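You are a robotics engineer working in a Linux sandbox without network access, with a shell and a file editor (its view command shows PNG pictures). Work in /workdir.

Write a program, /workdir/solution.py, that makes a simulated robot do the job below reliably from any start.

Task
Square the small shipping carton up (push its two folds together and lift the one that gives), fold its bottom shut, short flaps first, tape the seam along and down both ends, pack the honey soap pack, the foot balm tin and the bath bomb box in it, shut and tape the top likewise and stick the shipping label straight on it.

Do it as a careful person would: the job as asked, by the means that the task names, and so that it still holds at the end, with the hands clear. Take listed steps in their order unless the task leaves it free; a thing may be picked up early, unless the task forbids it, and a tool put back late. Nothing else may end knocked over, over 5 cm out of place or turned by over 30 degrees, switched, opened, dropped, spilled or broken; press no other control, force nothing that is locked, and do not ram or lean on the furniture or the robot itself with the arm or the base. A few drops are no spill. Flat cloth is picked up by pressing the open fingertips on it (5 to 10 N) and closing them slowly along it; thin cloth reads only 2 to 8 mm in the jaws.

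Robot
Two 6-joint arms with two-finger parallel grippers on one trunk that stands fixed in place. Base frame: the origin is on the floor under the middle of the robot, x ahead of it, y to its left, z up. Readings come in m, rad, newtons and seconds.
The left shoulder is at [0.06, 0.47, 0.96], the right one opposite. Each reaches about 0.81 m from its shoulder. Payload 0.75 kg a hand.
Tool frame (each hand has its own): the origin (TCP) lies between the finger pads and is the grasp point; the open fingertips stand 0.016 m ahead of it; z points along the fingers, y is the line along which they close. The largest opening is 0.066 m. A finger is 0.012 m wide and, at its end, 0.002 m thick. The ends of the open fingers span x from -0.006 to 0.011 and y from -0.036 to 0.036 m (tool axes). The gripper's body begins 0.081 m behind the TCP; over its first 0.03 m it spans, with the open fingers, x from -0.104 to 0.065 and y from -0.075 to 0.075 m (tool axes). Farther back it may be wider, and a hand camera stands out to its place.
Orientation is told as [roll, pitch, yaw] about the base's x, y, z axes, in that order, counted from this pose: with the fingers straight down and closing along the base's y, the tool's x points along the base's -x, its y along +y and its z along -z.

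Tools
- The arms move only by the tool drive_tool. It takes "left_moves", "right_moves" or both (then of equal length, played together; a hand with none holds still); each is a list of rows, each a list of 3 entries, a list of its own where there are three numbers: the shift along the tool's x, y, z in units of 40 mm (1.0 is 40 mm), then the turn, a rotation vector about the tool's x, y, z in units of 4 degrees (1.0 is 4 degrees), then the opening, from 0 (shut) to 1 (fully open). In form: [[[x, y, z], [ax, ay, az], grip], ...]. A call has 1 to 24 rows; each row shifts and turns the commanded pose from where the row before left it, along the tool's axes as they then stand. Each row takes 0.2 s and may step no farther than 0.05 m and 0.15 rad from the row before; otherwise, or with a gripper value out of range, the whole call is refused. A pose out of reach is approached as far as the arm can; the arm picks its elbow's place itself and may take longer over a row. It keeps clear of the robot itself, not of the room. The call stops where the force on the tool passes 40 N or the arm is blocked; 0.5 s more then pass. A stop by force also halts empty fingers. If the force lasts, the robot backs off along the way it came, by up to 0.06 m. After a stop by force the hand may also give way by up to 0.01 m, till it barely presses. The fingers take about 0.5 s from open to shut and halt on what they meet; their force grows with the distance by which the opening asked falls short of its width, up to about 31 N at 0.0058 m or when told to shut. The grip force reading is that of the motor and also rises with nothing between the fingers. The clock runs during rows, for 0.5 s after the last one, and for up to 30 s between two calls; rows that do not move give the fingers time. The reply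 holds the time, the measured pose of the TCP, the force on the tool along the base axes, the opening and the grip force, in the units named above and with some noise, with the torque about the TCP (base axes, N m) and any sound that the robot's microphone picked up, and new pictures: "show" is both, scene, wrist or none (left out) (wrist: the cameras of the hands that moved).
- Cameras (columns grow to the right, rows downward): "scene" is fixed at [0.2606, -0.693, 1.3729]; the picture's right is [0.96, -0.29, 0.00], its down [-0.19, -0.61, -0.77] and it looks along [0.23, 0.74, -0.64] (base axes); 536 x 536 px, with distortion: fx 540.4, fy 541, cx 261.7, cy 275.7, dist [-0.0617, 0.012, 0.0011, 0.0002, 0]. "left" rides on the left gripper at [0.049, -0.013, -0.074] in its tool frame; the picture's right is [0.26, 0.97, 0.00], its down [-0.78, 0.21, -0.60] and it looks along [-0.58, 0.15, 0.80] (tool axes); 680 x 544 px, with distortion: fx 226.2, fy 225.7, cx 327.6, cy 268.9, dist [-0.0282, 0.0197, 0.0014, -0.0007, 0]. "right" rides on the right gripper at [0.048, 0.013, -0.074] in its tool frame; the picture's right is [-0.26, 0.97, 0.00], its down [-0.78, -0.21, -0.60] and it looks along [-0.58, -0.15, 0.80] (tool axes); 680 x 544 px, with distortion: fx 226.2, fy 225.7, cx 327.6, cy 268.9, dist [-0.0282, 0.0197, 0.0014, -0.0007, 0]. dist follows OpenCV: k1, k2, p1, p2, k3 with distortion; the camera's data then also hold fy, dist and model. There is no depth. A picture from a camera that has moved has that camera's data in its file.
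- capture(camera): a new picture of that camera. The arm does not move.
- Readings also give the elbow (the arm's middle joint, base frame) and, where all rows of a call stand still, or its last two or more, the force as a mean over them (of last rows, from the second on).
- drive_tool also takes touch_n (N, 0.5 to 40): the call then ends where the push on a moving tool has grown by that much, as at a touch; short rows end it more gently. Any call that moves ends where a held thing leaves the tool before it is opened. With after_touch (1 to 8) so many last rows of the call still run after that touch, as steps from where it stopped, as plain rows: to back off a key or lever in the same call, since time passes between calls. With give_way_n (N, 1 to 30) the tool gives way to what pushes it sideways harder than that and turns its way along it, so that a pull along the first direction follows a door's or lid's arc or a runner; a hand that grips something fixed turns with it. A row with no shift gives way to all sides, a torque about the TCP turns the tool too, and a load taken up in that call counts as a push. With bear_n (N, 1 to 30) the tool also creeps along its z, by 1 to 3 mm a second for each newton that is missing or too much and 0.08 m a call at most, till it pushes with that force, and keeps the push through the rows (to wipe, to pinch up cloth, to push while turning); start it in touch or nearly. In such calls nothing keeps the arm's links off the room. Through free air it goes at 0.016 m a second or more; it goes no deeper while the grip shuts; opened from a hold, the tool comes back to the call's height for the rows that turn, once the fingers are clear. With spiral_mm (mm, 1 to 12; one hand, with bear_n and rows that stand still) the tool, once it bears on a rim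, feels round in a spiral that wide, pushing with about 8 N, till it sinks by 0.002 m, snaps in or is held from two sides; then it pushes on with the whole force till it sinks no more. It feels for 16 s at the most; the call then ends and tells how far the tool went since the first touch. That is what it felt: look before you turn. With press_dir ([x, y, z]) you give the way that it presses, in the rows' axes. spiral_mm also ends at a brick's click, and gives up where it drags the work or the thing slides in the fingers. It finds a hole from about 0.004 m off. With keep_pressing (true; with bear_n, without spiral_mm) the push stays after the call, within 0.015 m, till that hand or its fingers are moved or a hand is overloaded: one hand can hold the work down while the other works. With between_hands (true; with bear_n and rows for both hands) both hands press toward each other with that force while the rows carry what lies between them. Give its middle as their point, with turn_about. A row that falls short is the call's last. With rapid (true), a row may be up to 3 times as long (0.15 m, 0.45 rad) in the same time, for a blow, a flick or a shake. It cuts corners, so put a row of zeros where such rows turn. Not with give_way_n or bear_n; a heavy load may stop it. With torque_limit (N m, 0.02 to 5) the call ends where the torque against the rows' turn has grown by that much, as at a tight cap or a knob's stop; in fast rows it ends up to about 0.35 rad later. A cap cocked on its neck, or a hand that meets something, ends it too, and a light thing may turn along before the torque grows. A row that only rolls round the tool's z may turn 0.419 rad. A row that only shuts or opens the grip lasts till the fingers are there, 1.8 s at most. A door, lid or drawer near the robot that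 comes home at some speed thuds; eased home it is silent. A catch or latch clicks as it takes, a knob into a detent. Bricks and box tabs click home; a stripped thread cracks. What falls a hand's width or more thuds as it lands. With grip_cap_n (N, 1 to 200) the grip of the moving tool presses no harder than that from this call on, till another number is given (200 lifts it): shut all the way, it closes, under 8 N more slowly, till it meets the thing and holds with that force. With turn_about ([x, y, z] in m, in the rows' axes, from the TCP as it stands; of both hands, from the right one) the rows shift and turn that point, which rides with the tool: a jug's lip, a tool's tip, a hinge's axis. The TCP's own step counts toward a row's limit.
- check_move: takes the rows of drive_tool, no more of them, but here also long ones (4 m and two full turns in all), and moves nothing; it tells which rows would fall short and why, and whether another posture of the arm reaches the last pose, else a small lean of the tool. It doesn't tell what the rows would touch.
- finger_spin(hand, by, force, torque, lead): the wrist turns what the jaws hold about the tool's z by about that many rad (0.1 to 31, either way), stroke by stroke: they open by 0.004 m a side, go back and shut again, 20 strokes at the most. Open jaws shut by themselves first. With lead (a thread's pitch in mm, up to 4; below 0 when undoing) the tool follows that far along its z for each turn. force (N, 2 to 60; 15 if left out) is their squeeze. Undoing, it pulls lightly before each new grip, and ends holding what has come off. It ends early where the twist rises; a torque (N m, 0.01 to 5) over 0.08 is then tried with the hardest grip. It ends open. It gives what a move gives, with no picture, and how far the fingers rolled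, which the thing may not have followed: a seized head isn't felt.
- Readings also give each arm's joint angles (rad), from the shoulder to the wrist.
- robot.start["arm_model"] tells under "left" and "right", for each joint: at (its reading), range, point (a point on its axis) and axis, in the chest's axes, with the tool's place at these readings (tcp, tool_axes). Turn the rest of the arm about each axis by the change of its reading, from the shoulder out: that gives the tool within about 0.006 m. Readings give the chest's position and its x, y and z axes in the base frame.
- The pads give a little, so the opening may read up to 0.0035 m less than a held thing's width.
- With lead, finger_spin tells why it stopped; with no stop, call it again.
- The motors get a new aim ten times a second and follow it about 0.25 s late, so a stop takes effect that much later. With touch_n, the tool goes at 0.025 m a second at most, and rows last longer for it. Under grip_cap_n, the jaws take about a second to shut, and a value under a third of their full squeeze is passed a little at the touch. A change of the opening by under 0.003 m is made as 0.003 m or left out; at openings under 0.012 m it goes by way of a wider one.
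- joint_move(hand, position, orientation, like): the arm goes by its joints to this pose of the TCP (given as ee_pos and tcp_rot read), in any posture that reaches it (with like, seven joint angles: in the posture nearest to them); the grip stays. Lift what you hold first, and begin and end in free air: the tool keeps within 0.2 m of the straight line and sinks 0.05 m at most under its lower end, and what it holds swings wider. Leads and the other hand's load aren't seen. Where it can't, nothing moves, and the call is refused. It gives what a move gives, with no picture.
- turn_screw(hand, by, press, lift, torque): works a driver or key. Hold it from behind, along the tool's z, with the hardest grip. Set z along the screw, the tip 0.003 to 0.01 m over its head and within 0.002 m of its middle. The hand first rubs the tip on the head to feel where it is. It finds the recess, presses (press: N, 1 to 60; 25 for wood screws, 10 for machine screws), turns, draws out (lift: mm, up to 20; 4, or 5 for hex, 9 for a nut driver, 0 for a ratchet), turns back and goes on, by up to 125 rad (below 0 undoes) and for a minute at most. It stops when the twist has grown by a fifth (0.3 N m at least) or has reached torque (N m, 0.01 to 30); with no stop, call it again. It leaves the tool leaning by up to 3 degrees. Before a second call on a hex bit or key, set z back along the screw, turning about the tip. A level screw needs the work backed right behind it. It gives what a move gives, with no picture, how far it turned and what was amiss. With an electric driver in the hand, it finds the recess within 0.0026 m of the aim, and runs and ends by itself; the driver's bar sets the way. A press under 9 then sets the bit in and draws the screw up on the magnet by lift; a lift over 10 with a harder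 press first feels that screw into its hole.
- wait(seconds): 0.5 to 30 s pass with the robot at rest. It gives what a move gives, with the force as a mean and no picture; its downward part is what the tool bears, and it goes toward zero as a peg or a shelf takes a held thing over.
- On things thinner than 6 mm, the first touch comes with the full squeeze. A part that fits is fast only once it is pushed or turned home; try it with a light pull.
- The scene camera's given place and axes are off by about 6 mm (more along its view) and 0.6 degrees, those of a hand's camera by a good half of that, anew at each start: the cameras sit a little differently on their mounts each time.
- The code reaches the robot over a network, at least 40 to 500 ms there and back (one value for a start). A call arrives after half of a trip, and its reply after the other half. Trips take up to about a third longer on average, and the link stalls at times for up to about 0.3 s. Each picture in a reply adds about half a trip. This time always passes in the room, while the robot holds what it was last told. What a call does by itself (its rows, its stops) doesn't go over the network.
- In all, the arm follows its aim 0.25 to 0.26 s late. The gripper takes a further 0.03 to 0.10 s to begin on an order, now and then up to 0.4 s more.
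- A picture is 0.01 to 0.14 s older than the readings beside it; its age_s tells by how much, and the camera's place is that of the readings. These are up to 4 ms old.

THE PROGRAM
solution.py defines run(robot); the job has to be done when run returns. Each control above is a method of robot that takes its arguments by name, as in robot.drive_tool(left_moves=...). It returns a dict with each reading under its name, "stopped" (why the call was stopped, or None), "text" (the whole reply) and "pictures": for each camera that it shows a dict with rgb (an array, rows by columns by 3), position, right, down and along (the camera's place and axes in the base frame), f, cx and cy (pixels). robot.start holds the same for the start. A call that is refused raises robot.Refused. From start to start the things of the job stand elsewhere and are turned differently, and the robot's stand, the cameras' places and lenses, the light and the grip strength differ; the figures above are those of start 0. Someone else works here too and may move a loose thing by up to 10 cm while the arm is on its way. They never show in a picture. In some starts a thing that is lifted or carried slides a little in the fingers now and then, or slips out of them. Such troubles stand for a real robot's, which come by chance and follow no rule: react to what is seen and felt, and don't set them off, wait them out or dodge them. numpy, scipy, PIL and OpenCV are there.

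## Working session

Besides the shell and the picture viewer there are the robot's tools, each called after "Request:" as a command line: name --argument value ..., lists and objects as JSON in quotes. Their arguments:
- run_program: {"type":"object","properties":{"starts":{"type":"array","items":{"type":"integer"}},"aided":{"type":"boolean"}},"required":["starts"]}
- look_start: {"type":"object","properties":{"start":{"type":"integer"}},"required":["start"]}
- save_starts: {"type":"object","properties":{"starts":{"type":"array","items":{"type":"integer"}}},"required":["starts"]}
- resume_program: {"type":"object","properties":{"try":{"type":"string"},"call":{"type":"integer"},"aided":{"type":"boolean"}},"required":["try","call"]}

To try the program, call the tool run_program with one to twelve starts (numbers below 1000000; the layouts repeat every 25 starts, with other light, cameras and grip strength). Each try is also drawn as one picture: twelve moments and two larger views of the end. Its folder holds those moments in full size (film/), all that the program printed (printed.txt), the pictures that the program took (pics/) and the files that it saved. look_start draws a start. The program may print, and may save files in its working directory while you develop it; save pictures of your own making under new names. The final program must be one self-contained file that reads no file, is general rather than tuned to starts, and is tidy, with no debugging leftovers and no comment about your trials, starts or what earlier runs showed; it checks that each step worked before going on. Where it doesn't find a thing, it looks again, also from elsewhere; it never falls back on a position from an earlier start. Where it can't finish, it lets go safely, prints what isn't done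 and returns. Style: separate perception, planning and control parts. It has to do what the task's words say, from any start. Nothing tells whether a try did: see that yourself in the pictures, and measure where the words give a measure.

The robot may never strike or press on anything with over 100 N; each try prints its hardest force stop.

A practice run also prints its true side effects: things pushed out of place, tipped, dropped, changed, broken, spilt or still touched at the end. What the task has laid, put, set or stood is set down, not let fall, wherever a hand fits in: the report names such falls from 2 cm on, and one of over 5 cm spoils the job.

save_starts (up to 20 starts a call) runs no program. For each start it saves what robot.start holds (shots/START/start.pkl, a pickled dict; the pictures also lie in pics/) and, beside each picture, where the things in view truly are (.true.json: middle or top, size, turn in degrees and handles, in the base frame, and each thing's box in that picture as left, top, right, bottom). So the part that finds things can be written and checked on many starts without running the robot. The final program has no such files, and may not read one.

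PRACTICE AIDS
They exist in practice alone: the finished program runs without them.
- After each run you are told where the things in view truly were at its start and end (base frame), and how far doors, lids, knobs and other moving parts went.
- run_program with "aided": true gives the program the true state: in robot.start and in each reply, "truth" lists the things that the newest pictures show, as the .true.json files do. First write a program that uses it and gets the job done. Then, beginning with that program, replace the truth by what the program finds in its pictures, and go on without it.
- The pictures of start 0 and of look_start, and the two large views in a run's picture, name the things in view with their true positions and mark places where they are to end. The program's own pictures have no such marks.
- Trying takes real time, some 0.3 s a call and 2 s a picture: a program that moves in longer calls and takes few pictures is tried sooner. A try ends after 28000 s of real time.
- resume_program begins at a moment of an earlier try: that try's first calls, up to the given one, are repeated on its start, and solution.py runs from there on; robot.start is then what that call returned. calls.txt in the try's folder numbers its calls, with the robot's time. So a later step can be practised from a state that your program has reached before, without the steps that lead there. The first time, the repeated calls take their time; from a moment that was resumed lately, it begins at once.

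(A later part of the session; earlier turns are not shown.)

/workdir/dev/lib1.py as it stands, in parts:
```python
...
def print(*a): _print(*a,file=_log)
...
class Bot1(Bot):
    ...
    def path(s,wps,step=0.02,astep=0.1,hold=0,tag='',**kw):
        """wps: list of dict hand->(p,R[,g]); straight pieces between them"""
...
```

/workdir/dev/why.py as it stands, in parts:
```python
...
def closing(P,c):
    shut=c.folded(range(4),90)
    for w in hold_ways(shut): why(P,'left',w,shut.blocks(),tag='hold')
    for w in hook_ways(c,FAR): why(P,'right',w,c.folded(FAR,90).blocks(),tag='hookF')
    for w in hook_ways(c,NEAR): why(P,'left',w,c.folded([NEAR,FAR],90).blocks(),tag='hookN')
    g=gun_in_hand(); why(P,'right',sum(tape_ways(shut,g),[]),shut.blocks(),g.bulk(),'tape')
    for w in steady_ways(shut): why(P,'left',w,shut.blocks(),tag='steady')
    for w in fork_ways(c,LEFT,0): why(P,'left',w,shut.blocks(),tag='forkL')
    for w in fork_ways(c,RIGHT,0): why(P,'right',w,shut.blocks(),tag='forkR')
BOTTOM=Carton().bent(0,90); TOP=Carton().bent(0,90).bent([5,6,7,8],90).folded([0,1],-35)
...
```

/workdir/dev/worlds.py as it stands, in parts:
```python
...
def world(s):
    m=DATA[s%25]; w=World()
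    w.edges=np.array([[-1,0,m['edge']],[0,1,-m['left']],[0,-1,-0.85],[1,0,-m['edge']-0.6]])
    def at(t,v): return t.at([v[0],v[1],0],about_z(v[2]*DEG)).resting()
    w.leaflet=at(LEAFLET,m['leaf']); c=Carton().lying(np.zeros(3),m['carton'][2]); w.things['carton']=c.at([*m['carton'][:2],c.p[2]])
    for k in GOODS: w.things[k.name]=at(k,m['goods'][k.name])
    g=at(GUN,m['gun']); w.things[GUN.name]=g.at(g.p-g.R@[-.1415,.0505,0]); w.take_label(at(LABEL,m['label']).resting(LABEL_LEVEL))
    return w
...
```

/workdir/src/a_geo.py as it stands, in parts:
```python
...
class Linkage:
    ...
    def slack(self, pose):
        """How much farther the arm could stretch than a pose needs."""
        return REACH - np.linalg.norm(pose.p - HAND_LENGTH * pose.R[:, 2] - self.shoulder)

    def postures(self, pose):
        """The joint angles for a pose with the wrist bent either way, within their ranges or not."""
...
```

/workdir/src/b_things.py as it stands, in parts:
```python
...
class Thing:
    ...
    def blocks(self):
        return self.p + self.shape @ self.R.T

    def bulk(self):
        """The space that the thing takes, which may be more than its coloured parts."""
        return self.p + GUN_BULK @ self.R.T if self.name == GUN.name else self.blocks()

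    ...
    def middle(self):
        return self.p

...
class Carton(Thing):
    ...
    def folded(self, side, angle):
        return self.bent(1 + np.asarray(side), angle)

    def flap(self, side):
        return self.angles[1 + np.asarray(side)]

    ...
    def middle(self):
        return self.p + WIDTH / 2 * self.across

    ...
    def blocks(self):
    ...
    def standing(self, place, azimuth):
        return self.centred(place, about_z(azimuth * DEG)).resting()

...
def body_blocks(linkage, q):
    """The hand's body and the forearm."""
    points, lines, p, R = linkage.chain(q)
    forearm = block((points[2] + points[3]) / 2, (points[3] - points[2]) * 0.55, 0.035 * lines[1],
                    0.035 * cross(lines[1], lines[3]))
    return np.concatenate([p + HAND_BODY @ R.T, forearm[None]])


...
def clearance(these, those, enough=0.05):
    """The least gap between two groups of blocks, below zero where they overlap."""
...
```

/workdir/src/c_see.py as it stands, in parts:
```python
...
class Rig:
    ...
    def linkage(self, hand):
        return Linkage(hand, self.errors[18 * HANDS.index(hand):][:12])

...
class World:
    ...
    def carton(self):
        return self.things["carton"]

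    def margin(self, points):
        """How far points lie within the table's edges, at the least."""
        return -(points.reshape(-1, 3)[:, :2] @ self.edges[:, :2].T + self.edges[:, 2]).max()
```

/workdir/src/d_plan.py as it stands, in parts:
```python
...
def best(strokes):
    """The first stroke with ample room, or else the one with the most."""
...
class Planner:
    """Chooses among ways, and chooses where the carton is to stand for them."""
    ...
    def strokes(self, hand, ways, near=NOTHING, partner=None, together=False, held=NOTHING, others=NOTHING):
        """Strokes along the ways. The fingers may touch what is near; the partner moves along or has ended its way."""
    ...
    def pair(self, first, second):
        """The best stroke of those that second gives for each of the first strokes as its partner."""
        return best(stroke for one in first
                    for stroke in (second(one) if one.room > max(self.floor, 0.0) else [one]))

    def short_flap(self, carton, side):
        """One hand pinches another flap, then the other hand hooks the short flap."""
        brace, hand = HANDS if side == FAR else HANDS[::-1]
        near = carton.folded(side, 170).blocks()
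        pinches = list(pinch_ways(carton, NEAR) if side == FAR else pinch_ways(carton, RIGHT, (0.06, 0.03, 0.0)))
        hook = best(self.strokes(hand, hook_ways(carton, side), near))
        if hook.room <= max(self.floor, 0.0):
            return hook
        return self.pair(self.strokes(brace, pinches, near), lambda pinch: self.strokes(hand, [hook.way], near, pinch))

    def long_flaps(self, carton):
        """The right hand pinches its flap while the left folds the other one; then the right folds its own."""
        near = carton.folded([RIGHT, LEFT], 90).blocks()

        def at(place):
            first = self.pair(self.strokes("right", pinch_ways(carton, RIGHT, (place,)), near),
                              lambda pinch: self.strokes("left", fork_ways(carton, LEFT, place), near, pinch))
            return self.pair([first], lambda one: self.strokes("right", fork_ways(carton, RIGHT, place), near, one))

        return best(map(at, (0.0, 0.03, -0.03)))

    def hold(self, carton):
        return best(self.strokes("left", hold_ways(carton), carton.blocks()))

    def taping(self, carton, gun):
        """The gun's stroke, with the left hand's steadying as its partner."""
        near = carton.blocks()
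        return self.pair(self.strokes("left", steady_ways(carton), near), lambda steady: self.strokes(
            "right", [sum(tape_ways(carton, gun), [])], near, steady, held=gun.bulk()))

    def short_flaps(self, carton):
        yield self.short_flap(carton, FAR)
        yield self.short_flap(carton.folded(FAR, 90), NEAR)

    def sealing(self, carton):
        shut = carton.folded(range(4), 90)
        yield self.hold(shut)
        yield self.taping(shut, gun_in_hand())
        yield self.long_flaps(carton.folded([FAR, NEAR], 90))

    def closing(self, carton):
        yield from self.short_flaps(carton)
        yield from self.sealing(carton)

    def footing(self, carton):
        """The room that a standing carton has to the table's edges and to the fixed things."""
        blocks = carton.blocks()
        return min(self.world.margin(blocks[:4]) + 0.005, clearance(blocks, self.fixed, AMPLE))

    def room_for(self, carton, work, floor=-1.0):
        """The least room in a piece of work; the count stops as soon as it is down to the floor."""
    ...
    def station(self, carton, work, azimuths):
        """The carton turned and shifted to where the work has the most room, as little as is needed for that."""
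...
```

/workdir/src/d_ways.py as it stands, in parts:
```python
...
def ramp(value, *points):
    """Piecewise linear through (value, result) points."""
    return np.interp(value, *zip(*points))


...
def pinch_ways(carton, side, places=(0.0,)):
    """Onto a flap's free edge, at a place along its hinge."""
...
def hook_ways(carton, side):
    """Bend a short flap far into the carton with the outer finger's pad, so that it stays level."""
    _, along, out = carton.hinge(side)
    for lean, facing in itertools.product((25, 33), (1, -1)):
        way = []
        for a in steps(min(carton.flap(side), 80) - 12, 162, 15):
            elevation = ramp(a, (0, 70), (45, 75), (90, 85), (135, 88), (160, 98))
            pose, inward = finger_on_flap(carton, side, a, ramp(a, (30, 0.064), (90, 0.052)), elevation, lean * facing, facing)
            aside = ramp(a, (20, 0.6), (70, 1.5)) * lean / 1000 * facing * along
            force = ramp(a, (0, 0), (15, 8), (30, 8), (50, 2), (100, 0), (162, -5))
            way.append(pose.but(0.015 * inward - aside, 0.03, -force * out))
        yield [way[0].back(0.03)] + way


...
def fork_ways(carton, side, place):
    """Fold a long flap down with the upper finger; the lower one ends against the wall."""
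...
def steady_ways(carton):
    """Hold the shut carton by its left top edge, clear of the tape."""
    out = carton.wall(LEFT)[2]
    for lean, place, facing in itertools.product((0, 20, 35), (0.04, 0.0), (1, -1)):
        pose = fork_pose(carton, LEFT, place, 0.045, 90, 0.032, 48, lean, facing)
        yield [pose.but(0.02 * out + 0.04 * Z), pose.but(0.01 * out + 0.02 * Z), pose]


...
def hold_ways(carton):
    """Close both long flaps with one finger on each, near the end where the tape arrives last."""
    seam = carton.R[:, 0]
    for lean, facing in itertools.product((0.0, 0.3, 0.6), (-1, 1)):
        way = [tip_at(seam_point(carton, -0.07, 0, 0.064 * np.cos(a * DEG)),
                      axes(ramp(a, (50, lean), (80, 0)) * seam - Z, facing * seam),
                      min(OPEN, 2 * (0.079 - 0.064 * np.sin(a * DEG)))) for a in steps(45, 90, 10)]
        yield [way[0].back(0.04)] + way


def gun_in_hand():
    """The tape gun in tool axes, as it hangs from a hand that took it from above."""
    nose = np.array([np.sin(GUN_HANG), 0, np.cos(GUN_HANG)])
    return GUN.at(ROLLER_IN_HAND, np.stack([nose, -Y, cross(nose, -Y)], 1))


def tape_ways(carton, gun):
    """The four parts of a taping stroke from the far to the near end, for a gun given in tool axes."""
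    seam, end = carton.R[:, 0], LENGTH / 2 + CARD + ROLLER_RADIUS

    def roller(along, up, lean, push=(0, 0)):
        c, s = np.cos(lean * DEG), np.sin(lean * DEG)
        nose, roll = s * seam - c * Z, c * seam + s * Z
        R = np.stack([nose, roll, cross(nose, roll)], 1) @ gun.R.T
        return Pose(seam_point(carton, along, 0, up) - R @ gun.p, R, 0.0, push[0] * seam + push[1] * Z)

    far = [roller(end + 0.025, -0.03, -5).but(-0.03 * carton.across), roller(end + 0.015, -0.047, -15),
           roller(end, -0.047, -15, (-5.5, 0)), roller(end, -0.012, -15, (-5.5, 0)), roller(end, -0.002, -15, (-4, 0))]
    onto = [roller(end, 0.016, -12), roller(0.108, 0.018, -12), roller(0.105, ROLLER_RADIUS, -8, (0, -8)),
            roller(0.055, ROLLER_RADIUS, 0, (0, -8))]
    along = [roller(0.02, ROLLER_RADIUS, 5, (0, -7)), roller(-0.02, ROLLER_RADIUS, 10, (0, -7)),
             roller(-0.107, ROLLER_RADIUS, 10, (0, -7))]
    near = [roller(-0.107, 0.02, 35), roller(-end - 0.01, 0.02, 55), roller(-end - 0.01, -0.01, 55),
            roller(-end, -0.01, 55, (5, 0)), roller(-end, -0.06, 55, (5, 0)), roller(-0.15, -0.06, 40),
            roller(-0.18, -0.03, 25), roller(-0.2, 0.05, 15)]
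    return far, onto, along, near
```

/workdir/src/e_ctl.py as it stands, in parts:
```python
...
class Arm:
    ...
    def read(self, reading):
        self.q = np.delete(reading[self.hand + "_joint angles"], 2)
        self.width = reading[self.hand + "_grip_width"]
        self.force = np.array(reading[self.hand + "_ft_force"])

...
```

```bash
cd /workdir && python3 dev/why.py 21 0.50 0.04 -15 | grep -v "q[46] -\?[0-9]*$" | awk '!/leeway -/' | cut -c1-190 | head -40
```

```text
hold left slack [-7.  9. 11. 14. 18. 21. 24.]
hold left slack [-7.  9. 11. 14. 18. 21. 24.]
hold left slack 21 leeway 41 (lim q2 24, q5 74..93 q4 -10..0 q6 33..38) near 50 rail@0/7 trunk 50 leaflet 50 feeder 50
hold left slack 21 leeway 19 (lim q2 24, q5 74..93 q4 -10..0 q6 -147..-142) near 50 rail@0/7 trunk 50 leaflet 50 feeder 50
hold left slack 21 leeway 37 (lim q2 24, q5 56..93 q4 -24..0 q6 33..50) near 50 rail@0/7 trunk 50 leaflet 50 feeder 50
hold left slack 21 leeway 19 (lim q2 24, q5 56..93 q4 -24..0 q6 -147..-130) near 50 rail@0/7 trunk 50 leaflet 50 feeder 50
hookF right slack [-272. -250. -241. -230. -214. -198. -181. -167. -159. -156. -154. -154. -148. -145.]
hookF right slack [-139. -134. -124. -111. -101.  -93.  -85.  -78.  -69.  -65.  -62.  -62.  -56.  -52.]
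hookF right slack [-285. -262. -253. -242. -225. -208. -189. -176. -168. -165. -164. -164. -160. -157.]
hookF right slack [-113. -112. -101.  -88.  -80.  -74.  -68.  -61.  -53.  -49.  -47.  -48.  -43.  -39.]
hookN left slack [36. 48. 36. 22. 14.  9.  3. -1. -6. -5. -2.  3. -1. -4.]
hookN left slack 49 leeway 42 (lim q2 25, q5 47..73 q4 15..27 q6 -71..-69) near -15 cube@13/14 trunk 50 leaflet 50 feeder 50
hookN left slack 49 leeway 17 (lim q4 10, q5 -73..-47 q4 -165..-153 q6 109..111) near -15 cube@13/14 trunk 50 leaflet 50 feeder 50
hookN left slack [ 21.  35.  24.  10.   3.  -0.  -4.  -8. -12. -11.  -8.  -3.  -6.  -8.]
hookN left slack 58 leeway 42 (lim q2 26, q5 44..68 q4 28..36 q6 -83..-75) near -19 cube@13/14 trunk 50 leaflet 50 feeder 50
hookN left slack 58 leeway 41 (lim q4 23, q5 -68..-44 q4 -152..-144 q6 97..105) near -19 cube@13/14 trunk 50 leaflet 50 feeder 50
tape right slack [-103. -144. -133. -144. -148. -145. -134. -117.  -62.  -28.    3.   34.   74.   98.  109.  110.  124.  113.   87.   36.]
steady left slack 7 leeway 22 (lim q2 13, q5 83..89 q4 42..42 q6 6..9) near 50 rail@0/3 trunk 50 leaflet 50 feeder 50
steady left slack 7 leeway 2 (lim q6 1, q5 -89..-83 q4 -138..-138 q6 -174..-171) near 50 rail@0/3 trunk 50 leaflet 50 feeder 50
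steady left slack 7 leeway 2 (lim q6 1, q5 83..89 q4 42..42 q6 -174..-171) near 50 rail@0/3 trunk 50 leaflet 50 feeder 50
steady left slack 7 leeway 20 (lim q2 13, q5 -89..-83 q4 -138..-138 q6 6..9) near 50 rail@0/3 trunk 50 leaflet 50 feeder 50
steady left slack 45 leeway 44 (lim q2 26, q5 74..79 q4 42..43 q6 -1..1) near 50 rail@0/3 trunk 50 leaflet 50 feeder 50
steady left slack 45 leeway 37 (lim q2 26, q5 -79..-74 q4 -138..-137 q6 -1..1) near 50 rail@0/3 trunk 50 leaflet 50 feeder 50
steady left slack 79 leeway 44 (lim q2 32, q5 47..53 q4 45..48 q6 -7..-4) near 29 cube@2/3 trunk 50 leaflet 50 feeder 50
steady left slack 79 leeway 44 (lim q2 32, q5 -53..-47 q4 -135..-132 q6 -7..-4) near 31 block@2/3 trunk 50 leaflet 50 feeder 50
steady left slack 117 leeway 44 (lim q2 39, q5 43..48 q4 48..52 q6 -12..-8) near 29 cube@2/3 trunk 50 leaflet 50 feeder 50
steady left slack 117 leeway 6 (lim q6 3, q5 -48..-43 q4 -132..-128 q6 168..172) near 29 cube@2/3 trunk 50 leaflet 50 feeder 50
steady left slack 117 leeway 6 (lim q6 3, q5 43..48 q4 48..52 q6 168..172) near 37 block@2/3 trunk 50 leaflet 50 feeder 50
steady left slack 117 leeway 44 (lim q2 39, q5 -48..-43 q4 -132..-128 q6 -12..-8) near 37 block@2/3 trunk 50 leaflet 50 feeder 50
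steady left slack 128 leeway 38 (lim q2 38, q5 25..30 q4 56..64 q6 -23..-15) near 4 cube@2/3 trunk 50 leaflet 50 feeder 50
steady left slack 128 leeway 17 (lim q6 10, q5 -30..-25 q4 -124..-116 q6 157..165) near 4 cube@2/3 trunk 50 leaflet 50 feeder 50
steady left slack 128 leeway 17 (lim q6 10, q5 25..30 q4 56..64 q6 157..165) near -5 block@2/3 trunk 50 leaflet 50 feeder 50
steady left slack 128 leeway 38 (lim q2 38, q5 -30..-25 q4 -124..-116 q6 -23..-15) near -5 block@2/3 trunk 50 leaflet 50 feeder 50
steady left slack 165 leeway 33 (lim q2 45, q5 22..26 q4 63..74 q6 -33..-22) near 4 cube@2/3 trunk 50 leaflet 50 feeder 50
steady left slack 165 leeway 29 (lim q6 17, q5 -26..-22 q4 -117..-106 q6 147..158) near 4 cube@2/3 trunk 50 leaflet 50 feeder 50
steady left slack 165 leeway 29 (lim q6 17, q5 22..26 q4 63..74 q6 147..158) near 14 block@2/3 trunk 50 leaflet 50 feeder 50
steady left slack 165 leeway 33 (lim q2 45, q5 -26..-22 q4 -117..-106 q6 -33..-22) near 14 block@2/3 trunk 50 leaflet 50 feeder 50
forkL left slack 42 leeway 43 (lim q2 25, q5 74..85 q4 35..59 q6 -11..5) near 47 cube@8/9 trunk 50 leaflet 50 feeder 50
forkL left slack 42 leeway 28 (lim q5 20, q5 -85..-74 q4 -145..-121 q6 -11..5) near 47 cube@8/9 trunk 50 leaflet 50 feeder 50
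forkL left slack 113 leeway 43 (lim q2 39, q5 42..58 q4 39..70 q6 -25..-1) near 20 cube@8/9 trunk 50 leaflet 50 feeder 50
```

```bash
cd /workdir && sed -i 's/c.folded(FAR,90).blocks(),tag/c.folded(FAR,170).blocks(),tag/; s/c.folded(\[NEAR,FAR\],90).blocks()/c.folded([NEAR,FAR],[170,90]).blocks()/' dev/why.py && python3 dev/why.py 2 0.39 -0.04 -40 | grep -E "hook|tape" | awk '!/leeway -/' | cut -c1-190 | head -40; cat > /tmp/p2.py <<'E'
import sys; sys.path.insert(0,'/workdir/dev')
from why import *
c=BOTTOM.standing(np.array([0.39,-0.04]),-40); P=Planner(world(2))
w=list(hook_ways(c,FAR))
for way in w:
    qs=[P.linkage['right'].postures(p) for p in way]
    if all(qs):
        print([[round(clearance(body_blocks(P.linkage['right'],q[0])[k:k+1],c.folded(FAR,170).blocks())*1e3) for q in qs] for k in range(5)])
E
python3 /tmp/p2.py
```

```text
hookF right slack [-86. -64. -61. -56. -47. -35. -23. -14. -10.  -7.  -4.  -2.   0.   2.]
hookF right slack 72 leeway 41 (lim q2 37, q5 41..71 q4 -9..28 q6 -21..1) near -12 block@13/14 trunk 50 leaflet 50 feeder 50
hookF right slack [-103.  -79.  -76.  -72.  -61.  -47.  -34.  -24.  -20.  -18.  -15.  -14.  -12.  -10.]
hookF right slack 99 leeway 40 (lim q2 38, q5 29..58 q4 -10..33 q6 -27..1) near -5 block@13/14 trunk 50 leaflet 50 feeder 50
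hookN left slack 17 leeway 26 (lim q2 15, q5 81..102 q4 -32..-20 q6 111..132) near -12 block@13/14 trunk 50 leaflet 50 feeder 50
hookN left slack 17 leeway 6 (lim q5 3, q5 -102..-81 q4 148..160 q6 -69..-48) near -12 block@13/14 trunk 50 leaflet 50 feeder 50
hookN left slack 51 leeway 42 (lim q2 25, q5 53..79 q4 24..27 q6 -91..-81) near -12 block@13/14 trunk 50 leaflet 50 feeder 50
hookN left slack 51 leeway 32 (lim q4 19, q5 -79..-53 q4 -156..-153 q6 89..99) near -12 block@13/14 trunk 50 leaflet 50 feeder 50
hookN left slack 14 leeway 22 (lim q2 13, q5 87..104 q4 -38..-27 q6 111..134) near -5 block@13/14 trunk 50 leaflet 50 feeder 50
hookN left slack 14 leeway 1 (lim q5 1, q5 -104..-87 q4 142..153 q6 -69..-46) near -5 block@13/14 trunk 50 leaflet 50 feeder 50
hookN left slack 57 leeway 42 (lim q2 25, q5 53..76 q4 33..37 q6 -102..-86) near -5 block@13/14 trunk 50 leaflet 50 feeder 50
hookN left slack 57 leeway 42 (lim q2 25, q5 -76..-53 q4 -147..-143 q6 78..94) near -5 block@13/14 trunk 50 leaflet 50 feeder 50
tape right slack 5 leeway 29 (lim q2 17, q5 41..84 q4 -70..46 q6 -44..37) near 50 rail@0/20 trunk 50 leaflet 50 feeder 50
tape right   limits q4 -75
[[50, 50, 50, 50, 50, 50, 50, 50, 48, 48, 39, 29, 23, 18], [50, 32, 29, 22, 13, 11, 11, 10, 10, 10, 10, 10, 10, 10], [50, 50, 50, 50, 50, 50, 50, 50, 40, 28, 17, 7, -2, -12], [50, 50, 50, 50, 42, 36, 37, 35, 29, 24, 19, 19, 19, 19], [50, 50, 50, 50, 50, 39, 40, 39, 34, 29, 23, 19, 14, 9]]
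[[50, 50, 50, 47, 47, 47, 47, 48, 48, 42, 31, 21, 15, 10], [45, 19, 16, 8, 5, 6, 8, 13, 13, 13, 13, 13, 13, 8], [50, 50, 50, 50, 50, 50, 50, 50, 43, 32, 22, 13, 4, -5], [50, 50, 46, 39, 31, 32, 32, 30, 23, 17, 17, 17, 17, 17], [50, 50, 50, 50, 40, 34, 35, 33, 27, 20, 13, 8, 2, -5]]
```

```bash
cd /workdir && python3 - <<'E'
p='src/d_ways.py'; s=open(p).read()
s=s.replace("for lean, facing in itertools.product((25, 33), (1, -1)):\n        way = []","for facing in (1, -1):\n        way = []")
s=s.replace("elevation, lean * facing, facing)","elevation, 28 * facing, facing)").replace("aside = ramp(a, (20, 0.6), (70, 1.5)) * lean / 1000 * facing * along","aside = ramp(a, (20, 0.015), (70, 0.038)) * facing * along")
open(p,'w').write(s)
p='src/d_plan.py'; s=open(p).read()
a=s.index('    def short_flap(self'); b=s.index('    def long_flaps')
s=s[:a]+'''    def short_flap(self, carton, side):
        """One hand pinches another flap, then the other hand hooks the short flap."""
        brace, hand = HANDS if side == FAR else HANDS[::-1]
        hook = best(self.strokes(hand, hook_ways(carton, side)))
        pinches = pinch_ways(carton, NEAR) if side == FAR else pinch_ways(carton, RIGHT, (0.06, 0.03, 0.0))
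        return self.pair([hook], lambda _: (self.pair([pinch], lambda _: self.strokes(hand, [hook.way], partner=pinch))
                                            for pinch in self.strokes(brace, pinches, carton.blocks())))

'''+s[b:]
a=s.index('    def taping(self'); b=s.index('    def short_flaps')
s=s[:a]+'''    def taping(self, carton, gun):
        """The gun's stroke from the far to the near end."""
        return best(self.strokes("right", [sum(tape_ways(carton, gun), [])], carton.blocks(), held=gun.bulk()))

    def steady(self, carton):
        return best(self.strokes("left", steady_ways(carton), carton.blocks()))

'''+s[b:]
s=s.replace('''        yield self.hold(shut)
        yield self.taping(shut, gun_in_hand())
''','''        yield self.taping(shut, gun_in_hand())
        yield self.hold(shut)
        yield self.steady(shut)
''')
open(p,'w').write(s)
E
cat > /tmp/p2.py <<'E'
import sys; sys.path.insert(0,'/workdir/dev')
from why import *
w=world(2); w.leaflet=w.leaflet.at([3,0,0]); w.feeder=w.feeder.at([3,0,0]); w.edges=np.array([[-1,0,0.]]); P=Planner(w); P.fixed=TRUNK
def one(a):
    kind,az=a; c0=BOTTOM if kind=='B' else TOP; rows=[]
    for x in np.arange(0.56,0.27,-0.02):
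        r=''
        for y in np.arange(0.14,-0.21,-0.02):
            c=c0.standing(np.array([x,y]),az); a=P.room_for(c,P.short_flaps,0.006)>0.006; b=P.room_for(c,P.sealing,0.006)>0.006
            r+='#' if a and b else 'h' if a else 't' if b else '.'
        rows.append(r)
    return rows
if __name__=='__main__':
    import multiprocessing as mp
    AZ=(0,-15,-30,-45,-60,-75)
    for kind in 'BC':
        R=mp.Pool(2).map(one,[(kind,a) for a in AZ],1)
        print(kind,'   ','  '.join(f'az {a:<4} y .14..-.2'.ljust(18) for a in AZ))
        for i,x in enumerate(np.arange(0.56,0.27,-0.02)): print(f'{x:.2f} ','  '.join(r[i] for r in R))
E
time OMP_NUM_THREADS=1 python3 /tmp/p2.py
```

```text
B     az 0    y .14..-.2  az -15  y .14..-.2  az -30  y .14..-.2  az -45  y .14..-.2  az -60  y .14..-.2  az -75  y .14..-.2
0.56  ..................  ..................  ..................  ..................  ..................  ..................
0.54  ..................  ..................  ..................  ..................  ..................  ..................
0.52  ..................  ..................  ..................  ..................  ..................  .......h..........
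0.50  ..................  ..................  ..................  ..................  .......h..........  ......hhh.........
0.48  ..................  ..................  ..................  ..................  ......hhh.........  .....hhhhh........
0.46  ..................  ..................  ..................  .......hh.........  .....hhhhh........  ....hhhhhh........
0.44  ..................  ..................  .........hh.......  ......hhhh........  ....hhhhhh........  ...hhhhhhhh.......
0.42  ..................  ..................  ........h#hh......  .....hhhhhh.......  ...hhhhhhhh.......  ...hhhhhhhhh......
0.40  ..................  ...........hh.....  ......t####hh.....  ...hhhhhhhhh......  ..hhhhhhhhh.......  ..hhhhhhhhhh......
0.38  ..................  .........hhhh.....  ......#####hh.....  ..hhhhhhhhh#h.....  ..hhhhhhhhhh......  ..hhhhhhhhhhh.....
0.36  .............h....  ........hh#hhh....  .....h######hh....  ..hhhhhhhhh#h.....  .hhhhhhhhhhh......  .hhhhhhhhhhhh.....
0.34  ...........hhh....  ......hh###hhh....  ....hhh#####hh....  .hhhhhhhhhh##h....  .hhhhhhhhhhhh.....  .hhhhhhhhhhhh.....
0.32  ..........hhhh....  .....hh#####hhh...  ...hhhh#####hhh...  .hhhhhhhhhhh#h....  hhhhhhhhhhhhhh....  hhhhhhhhhhhhhh....
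0.30  ........hhhhhhh...  ..................  ..................  ..................  ..................  hhhhhhhhhhhhhh....
0.28  ..................  ..................  ..................  ..................  ..................  ..................
C     az 0    y .14..-.2  az -15  y .14..-.2  az -30  y .14..-.2  az -45  y .14..-.2  az -60  y .14..-.2  az -75  y .14..-.2
0.56  ..................  ..................  ..................  ..................  ..................  ..................
0.54  ..................  ..................  ..................  ..................  ..................  ..................
0.52  ..................  ..................  ..................  ..................  .......h..........  ......hh..........
0.50  ..................  ..................  ..................  .......h..........  ......hh..........  .....hhhh.........
0.48  ..................  ..................  ..................  ......hhh.........  .....hhhh.........  ....hhhhhh........
0.46  ..................  ..................  ........h#h.......  .....hhhhh........  ....hhhhhh........  ....hhhhhhh.......
0.44  ..................  ..................  .......####.......  ....hhhhhh#.......  ...hhhhhhh........  ...hhhhhhhh.......
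0.42  ..................  ..........hhh.....  .....######h......  ...hhhhhhh#t......  ..hhhhhhhhh.......  ..hhhhhhhhhh......
0.40  ..................  .........hhhh.....  ....h#######h.....  ..hhhhhhhh##......  ..hhhhhhhhh.......  ..hhhhhhhhhh......
0.38  ............hh....  .......hhhhhhh....  ...hh#######hh....  ..hhhhhhhh###.....  .hhhhhhhhhhh......  .hhhhhhhhhhhh.....
0.36  ..........hhhh....  ......hhhhhhhh....  ..hhhhhhhhhhhh....  .hhhhhhhhh###h....  .hhhhhhhhhhhh.....  .hhhhhhhhhhhh.....
0.34  .........hhhhhh...  .....hhhhhhhhhh...  .hhhhhhhhhhhhhh...  hhhhhhhhhhhhhh....  hhhhhhhhhhhhh.....  hhhhhhhhhhhhhh....
0.32  ........hhhhhhh...  ....hhhhhhhhhhh...  .hhhhhhhhhhhhhh...  hhhhhhhhhhhhhhh...  hhhhhhhhhhhhhh....  hhhhhhhhhhhhhh....
0.30  ......hhhhhhhhh...  ..................  ..................  ..................  ..................  hhhhhhhhhhhhhh....
0.28  ..................  ..................  ..................  ..................  ..................  ..................
real	1m27.027s
user	2m34.880s
sys	0m2.575s
```

```bash
cd /workdir && cat > /tmp/p3.py <<'E'
import sys; sys.path.insert(0,'/workdir/dev')
from why import *
w=world(2); w.leaflet=w.leaflet.at([3,0,0]); w.feeder=w.feeder.at([3,0,0]); w.edges=np.array([[-1,0,0.]]); P=Planner(w); P.fixed=TRUNK
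for x,y,az in ((0.5,0.03,-45),(0.49,0.03,-60),(0.47,0.0,-45),(0.47,0.03,-75),(0.42,-0.02,-45)):
    c=BOTTOM.standing(np.array([x,y]),az); print(x,y,az,[round(k.room*1e3) for k in P.sealing(c)])
    g=gun_in_hand(); way=sum(tape_ways(c.folded(range(4),90),g),[]); L=P.linkage['right']
    print('  slack',np.round([L.slack(p)*1e3 for p in way]))
    for i in (1,5,8,10,11,12,13,16,18,19):
        q=L.postures(way[i])
        if q: print('    ',i,(q[0]/DEG).round())
E
python3 /tmp/p3.py
```

```text
0.5 0.03 -45 [-94, 15, 15, -27]
  slack [ 30.   3.   8.  -5. -10. -15. -11.  -5.   6.   6.   1. -18. -55. -94. -86. -80. -70. -59. -55. -78.]
     1 [ 23.  52.  23.  30.  62. -19.]
     8 [40. 41. 27.  4. 61. -5.]
     10 [ 55.  47.  16. -15.  67.   4.]
0.49 0.03 -60 [-187, 15, 5, -1]
  slack [  93.   80.   80.   65.   60.   49.   48.   46.   29.   10.  -15.  -57. -125. -187. -180. -173. -164. -145. -130. -143.]
     1 [ 25.  25.  71.  23.  35. -10.]
     5 [29. 25. 57. 11. 47.  1.]
     8 [ 45.  30.  47. -15.  54.  19.]
0.47 0.0 -45 [-63, 15, 15, 12]
  slack [ 66.  39.  45.  30.  26.  20.  24.  30.  42.  43.  37.  17. -22. -63. -55. -49. -38. -26. -22. -47.]
     1 [ 21.  35.  53.  37.  51. -30.]
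     5 [ 24.  35.  41.  28.  60. -19.]
     8 [40. 26. 54.  5. 49. -7.]
     10 [ 55.  27.  51. -18.  52.  10.]
     11 [ 65.  35.  38. -25.  61.  18.]
0.47 0.03 -75 [-267, 15, -36, -11]
  slack [ 144.  151.  147.  129.  123.  105.   99.   90.   43.    7.  -36.  -96. -189. -267. -261. -252. -244. -220. -197. -202.]
     1 [ 33.   9.  94. -11.  25.  33.]
     5 [ 37.  10.  80. -15.  40.  35.]
     8 [ 52.  25.  55. -33.  60.  44.]
0.42 -0.02 -45 [-43, 15, 15, 15]
  slack [113.  88.  94.  78.  73.  66.  70.  76.  84.  83.  73.  49.   3. -43. -35. -28. -17.  -3.   2. -22.]
     1 [ 21.  23.  74.  42.  45. -37.]
     5 [ 24.  20.  65.  31.  51. -25.]
     8 [42. 14. 72.  4. 43. -5.]
     10 [ 59.  16.  68. -24.  48.  18.]
     11 [ 70.  23.  58. -31.  56.  27.]
     12 [ 83.  47.  23. -51.  79.  16.]
     18 [ 85.  50.  21. -46.  77.  25.]
```

```bash
cd /workdir && cut -c1-210 runs/052_start2/log.txt | grep -v "^\[" | awk 'NR<4 || NR>28' | head -50; cut -c1-200 runs/054_start2/log.txt | grep -v "^\[" | head -30
```

```text
restored /workdir/runs/051_start2/data.pkl 
   cap C[0.358, -0.111, 0.866] y-25.0 t90 Bb=91 bw=89 Fb=90 Ft=2 Lb=96 Lt=1 lw=91 Rb=94 rw=91
    roller t,n,z [-144.   -0.  -45.] lean -17 side 4 F t,n,z [-0.7 -0.1 -2.6] M [ 0.02 -0.06  0.04]
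    roller t,n,z [104.  -4.  11.] lean 8 side 3 F t,n,z [-1.1  0.2  6.8] M [0.23 0.09 0.02]
      C[0.35, -0.107, 0.872] y-25.0 t90 Bb=90 bw=89 Fb=91 Ft=1 Lb=96 lw=91 Rb=94 Rt=-0 rw=91
      C[0.355, -0.11, 0.866] y-24.0 t90 Bb=90 bw=89 Fb=91 Ft=3 Lb=96 lw=91 Rb=94 Rt=-0 rw=91
      C[0.354, -0.112, 0.866] y-24.0 t90 Bb=90 bw=89 Fb=91 Ft=4 Lb=96 lw=91 Rb=94 Rt=-0 rw=91
    roller t,n,z [98. -8. 12.] lean 33 side 1 F t,n,z [ 0.4 -1.5 -1.6] M [0.01 0.05 0.02]
      C[0.354, -0.112, 0.866] y-24.0 t90 Bb=90 bw=89 Fb=90 Ft=4 Lb=96 lw=91 Rb=94 Rt=-0 rw=91
    roller t,n,z [101. -14.  11.] lean 49 side -0 F t,n,z [-1.7 -2.7 -0.6] M [ 0.06 -0.14  0.04]
      C[0.354, -0.112, 0.866] y-24.0 t90 Bb=90 bw=89 Fb=90 Ft=4 Lb=96 lw=91 Rb=93 Rt=-0 rw=91
    roller t,n,z [107. -12.  10.] lean 59 side -0 F t,n,z [-1.8 -1.6  2.1] M [ 0.18 -0.63 -0.01]
    roller t,n,z [ 89. -13.  12.] lean 60 side -0 F t,n,z [2.4 2.2 3.7] M [ 0.21 -0.8  -0.04]
    roller t,n,z [ 76. -14.  12.] lean 61 side -1 F t,n,z [1.7 1.8 4.3] M [ 0.1  -0.87  0.02]
    roller t,n,z [ 67. -14.  12.] lean 61 side -2 F t,n,z [1.2 2.4 3.3] M [ 0.11 -0.74  0.05]
    roller t,n,z [ 58. -14.  12.] lean 61 side -2 F t,n,z [1.8 2.2 2. ] M [ 0.1  -0.7   0.05]
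    roller t,n,z [ 51. -16.  12.] lean 65 side -3 F t,n,z [ 1.2 -0.2  4.9] M [-0.01 -1.08  0.02]
    roller t,n,z [ 47. -15.  12.] lean 67 side -2 F t,n,z [1.7 0.8 6. ] M [ 0.07 -1.1  -0.01]
      C[0.354, -0.112, 0.866] y-24.0 t90 Bb=91 bw=89 Fb=90 Ft=4 Lb=96 lw=91 Rb=93 Rt=-0 rw=91
    roller t,n,z [ 44. -16.  12.] lean 69 side -3 F t,n,z [1.3 1.3 8. ] M [ 0.01 -1.34  0.04]
      C[0.354, -0.112, 0.866] y-24.0 t90 Bb=90 bw=89 Fb=90 Ft=4 Lb=96 lw=91 Rb=93 Rt=-0 rw=91
    roller t,n,z [ 39. -18.  12.] lean 71 side -4 F t,n,z [0.4 1.9 6.6] M [ 0.03 -1.34  0.14]
    roller t,n,z [ 34. -19.  14.] lean 74 side -4 F t,n,z [-0.4  1.3  7.2] M [ 0.06 -1.58  0.23]
      C[0.354, -0.113, 0.866] y-24.0 t90 Bb=90 bw=89 Fb=90 Ft=4 Lb=96 lw=91 Rb=93 Rt=-0 rw=91
    roller t,n,z [ 31. -19.  12.] lean 76 side -4 F t,n,z [0.6 1.  7.4] M [ 0.16 -1.71  0.24]
    roller t,n,z [ 29. -23.  13.] lean 78 side -6 F t,n,z [2.3 1.9 8.9] M [ 0.27 -1.8   0.08]
    roller t,n,z [ 26. -22.  13.] lean 80 side -5 F t,n,z [ 1.1  2.2 11.2] M [ 0.32 -2.15  0.14]
      C[0.354, -0.113, 0.866] y-24.0 t90 Bb=90 bw=89 Fb=90 Ft=5 Lb=96 lw=91 Rb=93 Rt=-0 rw=91
    roller t,n,z [ 74. -17.  13.] lean 80 side -3 F t,n,z [-2.2 -1.5  7.2] M [ 0.25 -2.    0.02]
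    roller t,n,z [ 68. -15.  13.] lean 66 side -2 F t,n,z [1.3 0.2 9.5] M [ 0.33 -2.09 -0.27]
    roller t,n,z [ 67. -14.  13.] lean 56 side -2 F t,n,z [-0.7  0.6 10. ] M [ 0.32 -1.91 -0.14]
      C[0.353, -0.113, 0.866] y-24.0 t90 Bb=90 bw=89 Fb=90 Ft=5 Lb=96 lw=91 Rb=93 Rt=-0 rw=91
    roller t,n,z [ 67. -15.  13.] lean 46 side -2 F t,n,z [-1.3  0.2 10.5] M [ 0.21 -1.82 -0.02]
    roller t,n,z [ 97. -16.  12.] lean 45 side -3 F t,n,z [-2.  -0.6  5.8] M [-0.   -1.07  0.16]
    roller t,n,z [204. -13. -16.] lean 19 side 0 F t,n,z [-0.9 -2.9 -4.4] M [-0.08  0.2   0.  ]
    roller t,n,z [209. -13.  38.] lean 9 side 1 F t,n,z [ 0.6  0.1 -4.9] M [-0.08  0.15  0.  ]
      C[0.353, -0.108, 0.866] y-24.0 t90 Bb=90 bw=89 Fb=90 Lb=96 lw=91 Rb=93 Rt=-0 rw=91
restored /workdir/runs/052_start2/data.pkl edge
   cap C[0.354, -0.112, 0.866] y-24.0 t90 Bb=90 bw=89 Fb=91 Ft=4 Lb=96 lw=91 Rb=94 Rt=-0 rw=91
      C[0.354, -0.112, 0.866] y-24.0 t90 Bb=90 bw=89 Fb=90 Ft=4 Lb=96 lw=91 Rb=94 Rt=-0 rw=91
    roller t,n,z [108.  -8.  17.] lean 34 side -2 F t,n,z [-1.7 -3.  -4.7] M [-0.1   0.22  0.04]
      C[0.354, -0.112, 0.866] y-24.0 t90 Bb=90 bw=89 Fb=90 Ft=4 Lb=96 lw=91 Rb=93 Rt=-0 rw=91
    roller t,n,z [136.  -7.  16.] lean 54 side -2 F t,n,z [-1.4 -2.2 -4. ] M [-0.02  0.34  0.03]
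    roller t,n,z [135.  -9. -12.] lean 54 side -2 F t,n,z [-0.4  0.3 -3.3] M [-0.    0.32 -0.03]
    roller t,n,z [129.  -8. -13.] lean 52 side -1 F t,n,z [ 5.   1.9 -2.9] M [ 0.14  0.66 -0.12]
    roller t,n,z [128.  -8. -13.] lean 52 side -1 F t,n,z [ 6.3  1.6 -1.9] M [ 0.06  0.74 -0.03]
    roller t,n,z [128.  -8. -15.] lean 50 side -2 F t,n,z [ 6.4  1.9 -3.4] M [ 0.    0.9  -0.01]
      C[0.354, -0.113, 0.866] y-24.0 t90 Bb=90 bw=89 Fb=90 Ft=4 Lb=96 lw=91 Rb=92 Rt=-0 rw=91
    roller t,n,z [127.  -8. -17.] lean 48 side -2 F t,n,z [ 7.   1.6 -2.2] M [-0.04  1.04  0.09]
    roller t,n,z [128.  -8. -28.] lean 48 side -2 F t,n,z [ 6.9 -0.1 -1.3] M [-0.04  0.97 -0.01]
      C[0.355, -0.113, 0.866] y-24.0 t90 Bb=90 bw=89 Fb=90 Ft=4 Lb=96 lw=91 Rb=92 Rt=-0 rw=91
    roller t,n,z [128. -10. -39.] lean 48 side -3 F t,n,z [ 6.3 -1.2 -1.6] M [ 0.02  0.99 -0.09]
    roller t,n,z [127. -10. -47.] lean 48 side -3 F t,n,z [ 5.6  0.3 -0.8] M [ 0.08  0.96 -0.06]
    roller t,n,z [127. -10. -55.] lean 48 side -3 F t,n,z [ 6.1  0.5 -1.2] M [-0.04  1.05  0.  ]
    roller t,n,z [127. -11. -63.] lean 48 side -3 F t,n,z [ 6.3 -0.8  0.2] M [ 0.01  0.99 -0.06]
    roller t,n,z [126. -13. -70.] lean 48 side -3 F t,n,z [ 4.2 -0.6 -1.4] M [ 0.05  0.96 -0.07]
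    roller t,n,z [127. -12. -79.] lean 47 side -3 F t,n,z [ 6.5 -0.6 -1.4] M [ 0.03  0.96 -0.06]
    roller t,n,z [127. -12. -88.] lean 47 side -3 F t,n,z [ 5.9  0.2 -1.4] M [-0.01  1.01 -0.08]
    roller t,n,z [130. -13. -95.] lean 47 side -4 F t,n,z [ 7.6 -0.4 -1.6] M [ 0.05  0.79 -0.1 ]
    roller t,n,z [136. -12. -89.] lean 41 side -3 F t,n,z [ 4.7  3.4 -3.8] M [-0.13  0.45  0.03]
    roller t,n,z [144.  -8. -85.] lean 35 side -2 F t,n,z [ 6.2  2.5 -2.5] M [-0.13  0.5  -0.03]
    roller t,n,z [151.  -9. -82.] lean 30 side -2 F t,n,z [ 7.  2. -1.] M [-0.09  0.54  0.03]
      C[0.355, -0.113, 0.866] y-24.0 t90 Bb=90 bw=89 Fb=90 Ft=4 Lb=96 lw=91 Rb=91 Rt=-0 rw=91
    roller t,n,z [155.  -5. -77.] lean 25 side -1 F t,n,z [5.7 2.8 0. ] M [-0.13  0.55  0.03]
    roller t,n,z [161.  -7. -87.] lean 29 side -2 F t,n,z [-0.8 -1.8 -4.5] M [-0.02  0.24 -0.01]
    roller t,n,z [176.  -4. -67.] lean 29 side -1 F t,n,z [-2.1 -2.1 -4.4] M [-0.08  0.28  0.03]
    roller t,n,z [193.   6. -33.] lean 20 side 2 F t,n,z [ 0.5  1.3 -5.9] M [-0.05  0.2  -0.03]
```

```bash
cd /workdir && python3 - <<'E'
p='src/d_ways.py'; s=open(p).read()
s=s.replace('''    for lean, facing in itertools.product((0.0, 0.3, 0.6), (-1, 1)):''','''    for lean, facing in itertools.product((0.0, 0.15, 0.3), (-1, 1)):''')
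s=s.replace("ramp(a, (50, lean), (80, 0)) * seam - Z","ramp(a, (50, lean + 0.3), (80, lean)) * seam - Z")
s=s.replace("-0.047, -15)","-0.047, -10)").replace("-0.047, -15, (","-0.047, -10, (").replace("-0.012, -15,","-0.012, -10,").replace("-0.002, -15,","-0.002, -10,").replace("0.016, -12)","0.016, -8)").replace("0.018, -12)","0.018, -8)").replace("ROLLER_RADIUS, -8,","ROLLER_RADIUS, -5,")
s=s.replace("0.02, 55)","0.02, 50)").replace("-0.01, 55","-0.01, 53").replace("-0.06, 55","-0.06, 53").replace("roller(-0.2, 0.05, 15)","roller(-0.19, 0.04, 10)")
open(p,'w').write(s)
p='src/d_plan.py'; s=open(p).read()
a=s.index('    def short_flap(self'); b=s.index('    def hold(')
s=s[:a]+'''    def short_flap(self, carton, side):
        """One hand pinches another flap, then the other hand hooks the short flap."""
        hand, brace = HANDS if side == NEAR else HANDS[::-1]
        hook = best(self.strokes(hand, hook_ways(carton, side)))
        if hook.room <= max(self.floor, 0.0):
            return hook
        pinches = pinch_ways(carton, FAR) if side == NEAR else pinch_ways(carton, LEFT, (0.06, 0.03, 0.0))
        return self.pair(self.strokes(brace, pinches, carton.blocks()),
                         lambda pinch: self.strokes(hand, [hook.way], partner=pinch))

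    def long_flaps(self, carton):
        """The left hand pinches its flap while the right folds the other one; then the left folds its own."""
        near = carton.folded([RIGHT, LEFT], 90).blocks()

        def at(place):
            first = self.pair(self.strokes("left", pinch_ways(carton, LEFT, (-place,)), near),
                              lambda pinch: self.strokes("right", fork_ways(carton, RIGHT, place), near, pinch))
            return self.pair([first], lambda one: self.strokes("left", fork_ways(carton, LEFT, place), near, one))

        return best(map(at, (0.0, -0.03)))

'''+s[b:]
s=s.replace('''        yield self.short_flap(carton, FAR)
        yield self.short_flap(carton.folded(FAR, 90), NEAR)
''','''        yield self.short_flap(carton.folded(NEAR, 90), FAR)
        yield self.short_flap(carton, NEAR)
''')
open(p,'w').write(s)
E
sed -i 's/AZ=(0,-15,-30,-45,-60,-75)/AZ=(-10,-20,-30,-40,-50,-60)/; s/np.arange(0.56,0.27,-0.02)/np.arange(0.52,0.29,-0.02)/g' /tmp/p2.py; time OMP_NUM_THREADS=1 python3 /tmp/p2.py
```

```text
B     az -10  y .14..-.2  az -20  y .14..-.2  az -30  y .14..-.2  az -40  y .14..-.2  az -50  y .14..-.2  az -60  y .14..-.2
0.52  ..................  ..................  ..................  ..................  ..................  ..................
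0.50  ..................  ..................  ..................  ..................  ..................  .......h..........
0.48  ..................  ..................  ..................  .........ttt......  ......hh..........  ......hhh.........
0.46  ..................  ..................  ..................  .......hh#ttt.....  .....hhhh...t.....  .....hhhhh........
0.44  ..................  ..................  .........h#tt.....  ......hhh##tt.....  ....hhhhhh..tt....  ....hhhhhh........
0.42  ..................  ...........h......  .......#####t.....  ....hhhhh##ttt....  ....hhhhhhh.tt....  ...hhhhhhhh.......
0.40  ..................  .........h###.....  ......#######t....  ...hhhhhh###tt....  ...hhhhhhhhhttt...  ..hhhhhhhhh.......
0.38  ...........hh.....  ........#####.....  .....h#######t....  ...hhhhhh####tt...  ..hhhhhhhhhhttt...  ..hhhhhhhhhh......
0.36  .........hh##h....  ......h#######....  ...hhh########....  ..hhhhhhh####tt...  .hhhhhhhhhhh#ttt..  .hhhhhhhhhhh......
0.34  ........h####h....  .....#########....  ..hhhh########t...  .hhhhhhhhh####t...  .hhhhhhhhhhhh#tt..  .hhhhhhhhhhhh..t..
0.32  .......h#####hh...  ....##########h...  .hhhhhh########...  .hhhhhhhhh#####t..  hhhhhhhhhhhhh#tt..  hhhhhhhhhhhhhh.tt.
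0.30  ..................  ..................  ..................  ..................  ..................  ..................
C     az -10  y .14..-.2  az -20  y .14..-.2  az -30  y .14..-.2  az -40  y .14..-.2  az -50  y .14..-.2  az -60  y .14..-.2
0.52  ..................  ..................  ..................  .........ttt......  ..................  ..................
0.50  ..................  ..................  ..................  ........tttt......  ......hh..........  ......h...........
0.48  ..................  ..................  ..........ttt.....  .......h#tttt.....  .....hhh..........  .....hhhh.........
0.46  ..................  ..................  ........###tt.....  .....hhh##tttt....  ....hhhhh..t......  ....hhhhhh........
0.44  ..................  ..........hh......  ......t####ttt....  ....hhhh###ttt....  ...hhhhhhh.ttt....  ...hhhhhhh........
0.42  ............h.....  ........t###h.....  .....#######tt....  ...hhhhh####ttt...  ...hhhhhhhhttt....  ..hhhhhhhhh.......
0.40  ..........hhh.....  .......######.....  ....h########tt...  ..hhhhhh####ttt...  ..hhhhhhhhh#ttt...  ..hhhhhhhhh.......
0.38  .........hhhhh....  .....t########....  ...hh#########t...  ..hhhhhh#####ttt..  .hhhhhhhhhh##ttt..  .hhhhhhhhhhh......
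0.36  .......hhhhhhh....  ....hhhhhhhhhh....  ..hhhhhhhhhhhh....  .hhhhhhh######tt..  .hhhhhhhhhhhh..tt.  .hhhhhhhhhhhh.....
0.34  ......hhhhhhhhh...  ...hhhhhhhhhhhh...  .hhhhhhhhhhhhhh...  .hhhhhhhhhhhhh....  hhhhhhhhhhhhhh....  hhhhhhhhhhhhh.....
0.32  .....hhhhhhhhhh...  ..hhhhhhhhhhhhh...  .hhhhhhhhhhhhhh...  hhhhhhhhhhhhhhh...  hhhhhhhhhhhhhh....  hhhhhhhhhhhhhh....
0.30  ..................  ..................  ..................  ..................  ..................  ..................
real	1m6.438s
user	2m3.570s
sys	0m0.325s
```

```bash
cd /workdir && python3 - <<'E'
p='src/d_plan.py'; s=open(p).read()
s=s.replace("self.world.margin(blocks[:4]) + 0.005","(self.world.margin(blocks[:4]) + 0.022) / 2")
s=s.replace('''        yield from self.short_flaps(carton)
        yield from self.sealing(carton)
''','''        yield from self.sealing(carton)
        yield from self.short_flaps(carton)
''')
open(p,'w').write(s)
E
cat > /tmp/p1.py <<'E'
import sys; sys.path.insert(0,'/workdir/dev')
from why import *
def one(s):
    w=world(s); P=Planner(w); o=f'{s:2d} e{-w.edges[0,2]*-1:.2f}'
    for name,c0 in (('B',BOTTOM),('C',TOP)):
      for work,az in ((P.closing,(-25,-35,-45)),(P.short_flaps,(-30,-45,-60,-75)),(P.sealing,(-25,-35,-45))):
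        t0=time.time(); c=c0.standing(np.array([0.39,-0.06]),-33)
        c,room=P.station(c,work,az)
        o+=f' | {name} {work.__name__[:4]} {c.middle[0]:.2f} {c.middle[1]:.2f} {c.azimuth:.0f} r{room*1e3:.0f} {time.time()-t0:.0f}s'
        if room>0.008 and work==P.closing: break
        if room<0.005: o+=f' f{P.footing(c)*1e3:.0f} {[round(k.room*1e3) for k in work(c)]}'
    print(o,flush=True)
if __name__=='__main__':
    import multiprocessing as mp
    mp.Pool(2).map(one,[int(a) for a in sys.argv[1:]] or range(25),1)
E
time OMP_NUM_THREADS=1 python3 /tmp/p1.py | sort -n
```

```text
 0 e0.33 | B clos 0.46 -0.03 -39 r11 5s | C clos 0.47 -0.03 -39 r13 6s
 1 e0.28 | B clos 0.44 -0.04 -35 r13 7s | C clos 0.44 -0.04 -35 r13 12s
 2 e0.27 | B clos 0.44 -0.04 -35 r13 7s | C clos 0.44 0.00 -35 r15 1s
 3 e0.28 | B clos 0.44 -0.04 -35 r13 6s | C clos 0.44 0.00 -35 r15 1s
 4 e0.34 | B clos 0.47 -0.03 -39 r8 4s | C clos 0.47 -0.05 -31 r8 10s | C shor 0.46 -0.04 -62 r11 3s | C seal 0.48 -0.08 -35 r13 3s
 5 e0.23 | B clos 0.39 -0.06 -33 r13 12s | C clos 0.39 -0.04 -41 r15 3s
 6 e0.27 | B clos 0.44 -0.04 -35 r13 7s | C clos 0.44 -0.04 -35 r13 12s
 7 e0.27 | B clos 0.44 -0.04 -35 r13 7s | C clos 0.44 -0.04 -35 r13 13s
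 8 e0.29 | B clos 0.44 -0.04 -35 r13 6s | C clos 0.44 0.00 -35 r15 3s
 9 e0.33 | B clos 0.46 -0.03 -39 r11 5s | C clos 0.47 -0.03 -39 r13 5s
10 e0.18 | B clos 0.32 -0.12 -45 r14 6s | C clos 0.36 -0.08 -43 r15 22s
11 e0.20 | B clos 0.36 -0.04 -35 r15 1s | C clos 0.36 -0.07 -41 r13 37s
12 e0.29 | B clos 0.44 -0.04 -35 r13 5s | C clos 0.44 0.00 -35 r15 2s
13 e0.27 | B clos 0.42 -0.06 -35 r13 6s | C clos 0.42 -0.06 -45 r13 3s
14 e0.23 | B clos 0.39 -0.06 -33 r13 9s | C clos 0.40 0.00 -35 r15 1s
15 e0.29 | B clos 0.44 -0.04 -35 r13 5s | C clos 0.44 0.00 -35 r15 2s
16 e0.28 | B clos 0.44 -0.04 -35 r13 5s | C clos 0.44 0.00 -35 r15 1s
17 e0.24 | B clos 0.39 -0.06 -33 r13 8s | C clos 0.40 0.00 -35 r15 2s
18 e0.28 | B clos 0.41 -0.08 -45 r7 2s | B shor 0.40 -0.08 -75 r15 0s | B seal 0.42 -0.10 -49 r15 0s | C clos 0.41 -0.08 -43 r8 4s
19 e0.23 | B clos 0.39 -0.06 -33 r13 11s | C clos 0.39 -0.04 -41 r15 2s
20 e0.34 | B clos 0.47 -0.03 -39 r8 4s | C clos 0.48 -0.02 -39 r13 5s
21 e0.37 | B clos 0.48 -0.03 -41 r-1 4s f-1 [0, 15, 15, 15, 12, -1] | B shor 0.49 -0.01 -71 r15 1s | B seal 0.50 -0.07 -43 r10 1s | C clos 0.48 -0.04 -45 r-1 6s f-1 [1, 15, 15, 12, 15, -1] | C shor 0.50 0.01 -58 r14 2s | C seal 0.51 -0.06 -39 r15 2s
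22 e0.19 | B clos 0.36 -0.08 -35 r13 7s | C clos 0.36 -0.08 -45 r15 1s
23 e0.19 | B clos 0.33 -0.11 -51 r12 2s | C clos 0.32 -0.03 -43 r-0 7s f1 [0, 15, 15, 2, 15, 15] | C shor 0.32 -0.08 -60 r15 1s | C seal 0.35 -0.16 -45 r15 8s
24 e0.34 | B clos 0.47 -0.03 -39 r8 3s | C clos 0.48 -0.02 -39 r13 5s
real	2m49.976s
user	5m28.302s
sys	0m0.222s
```

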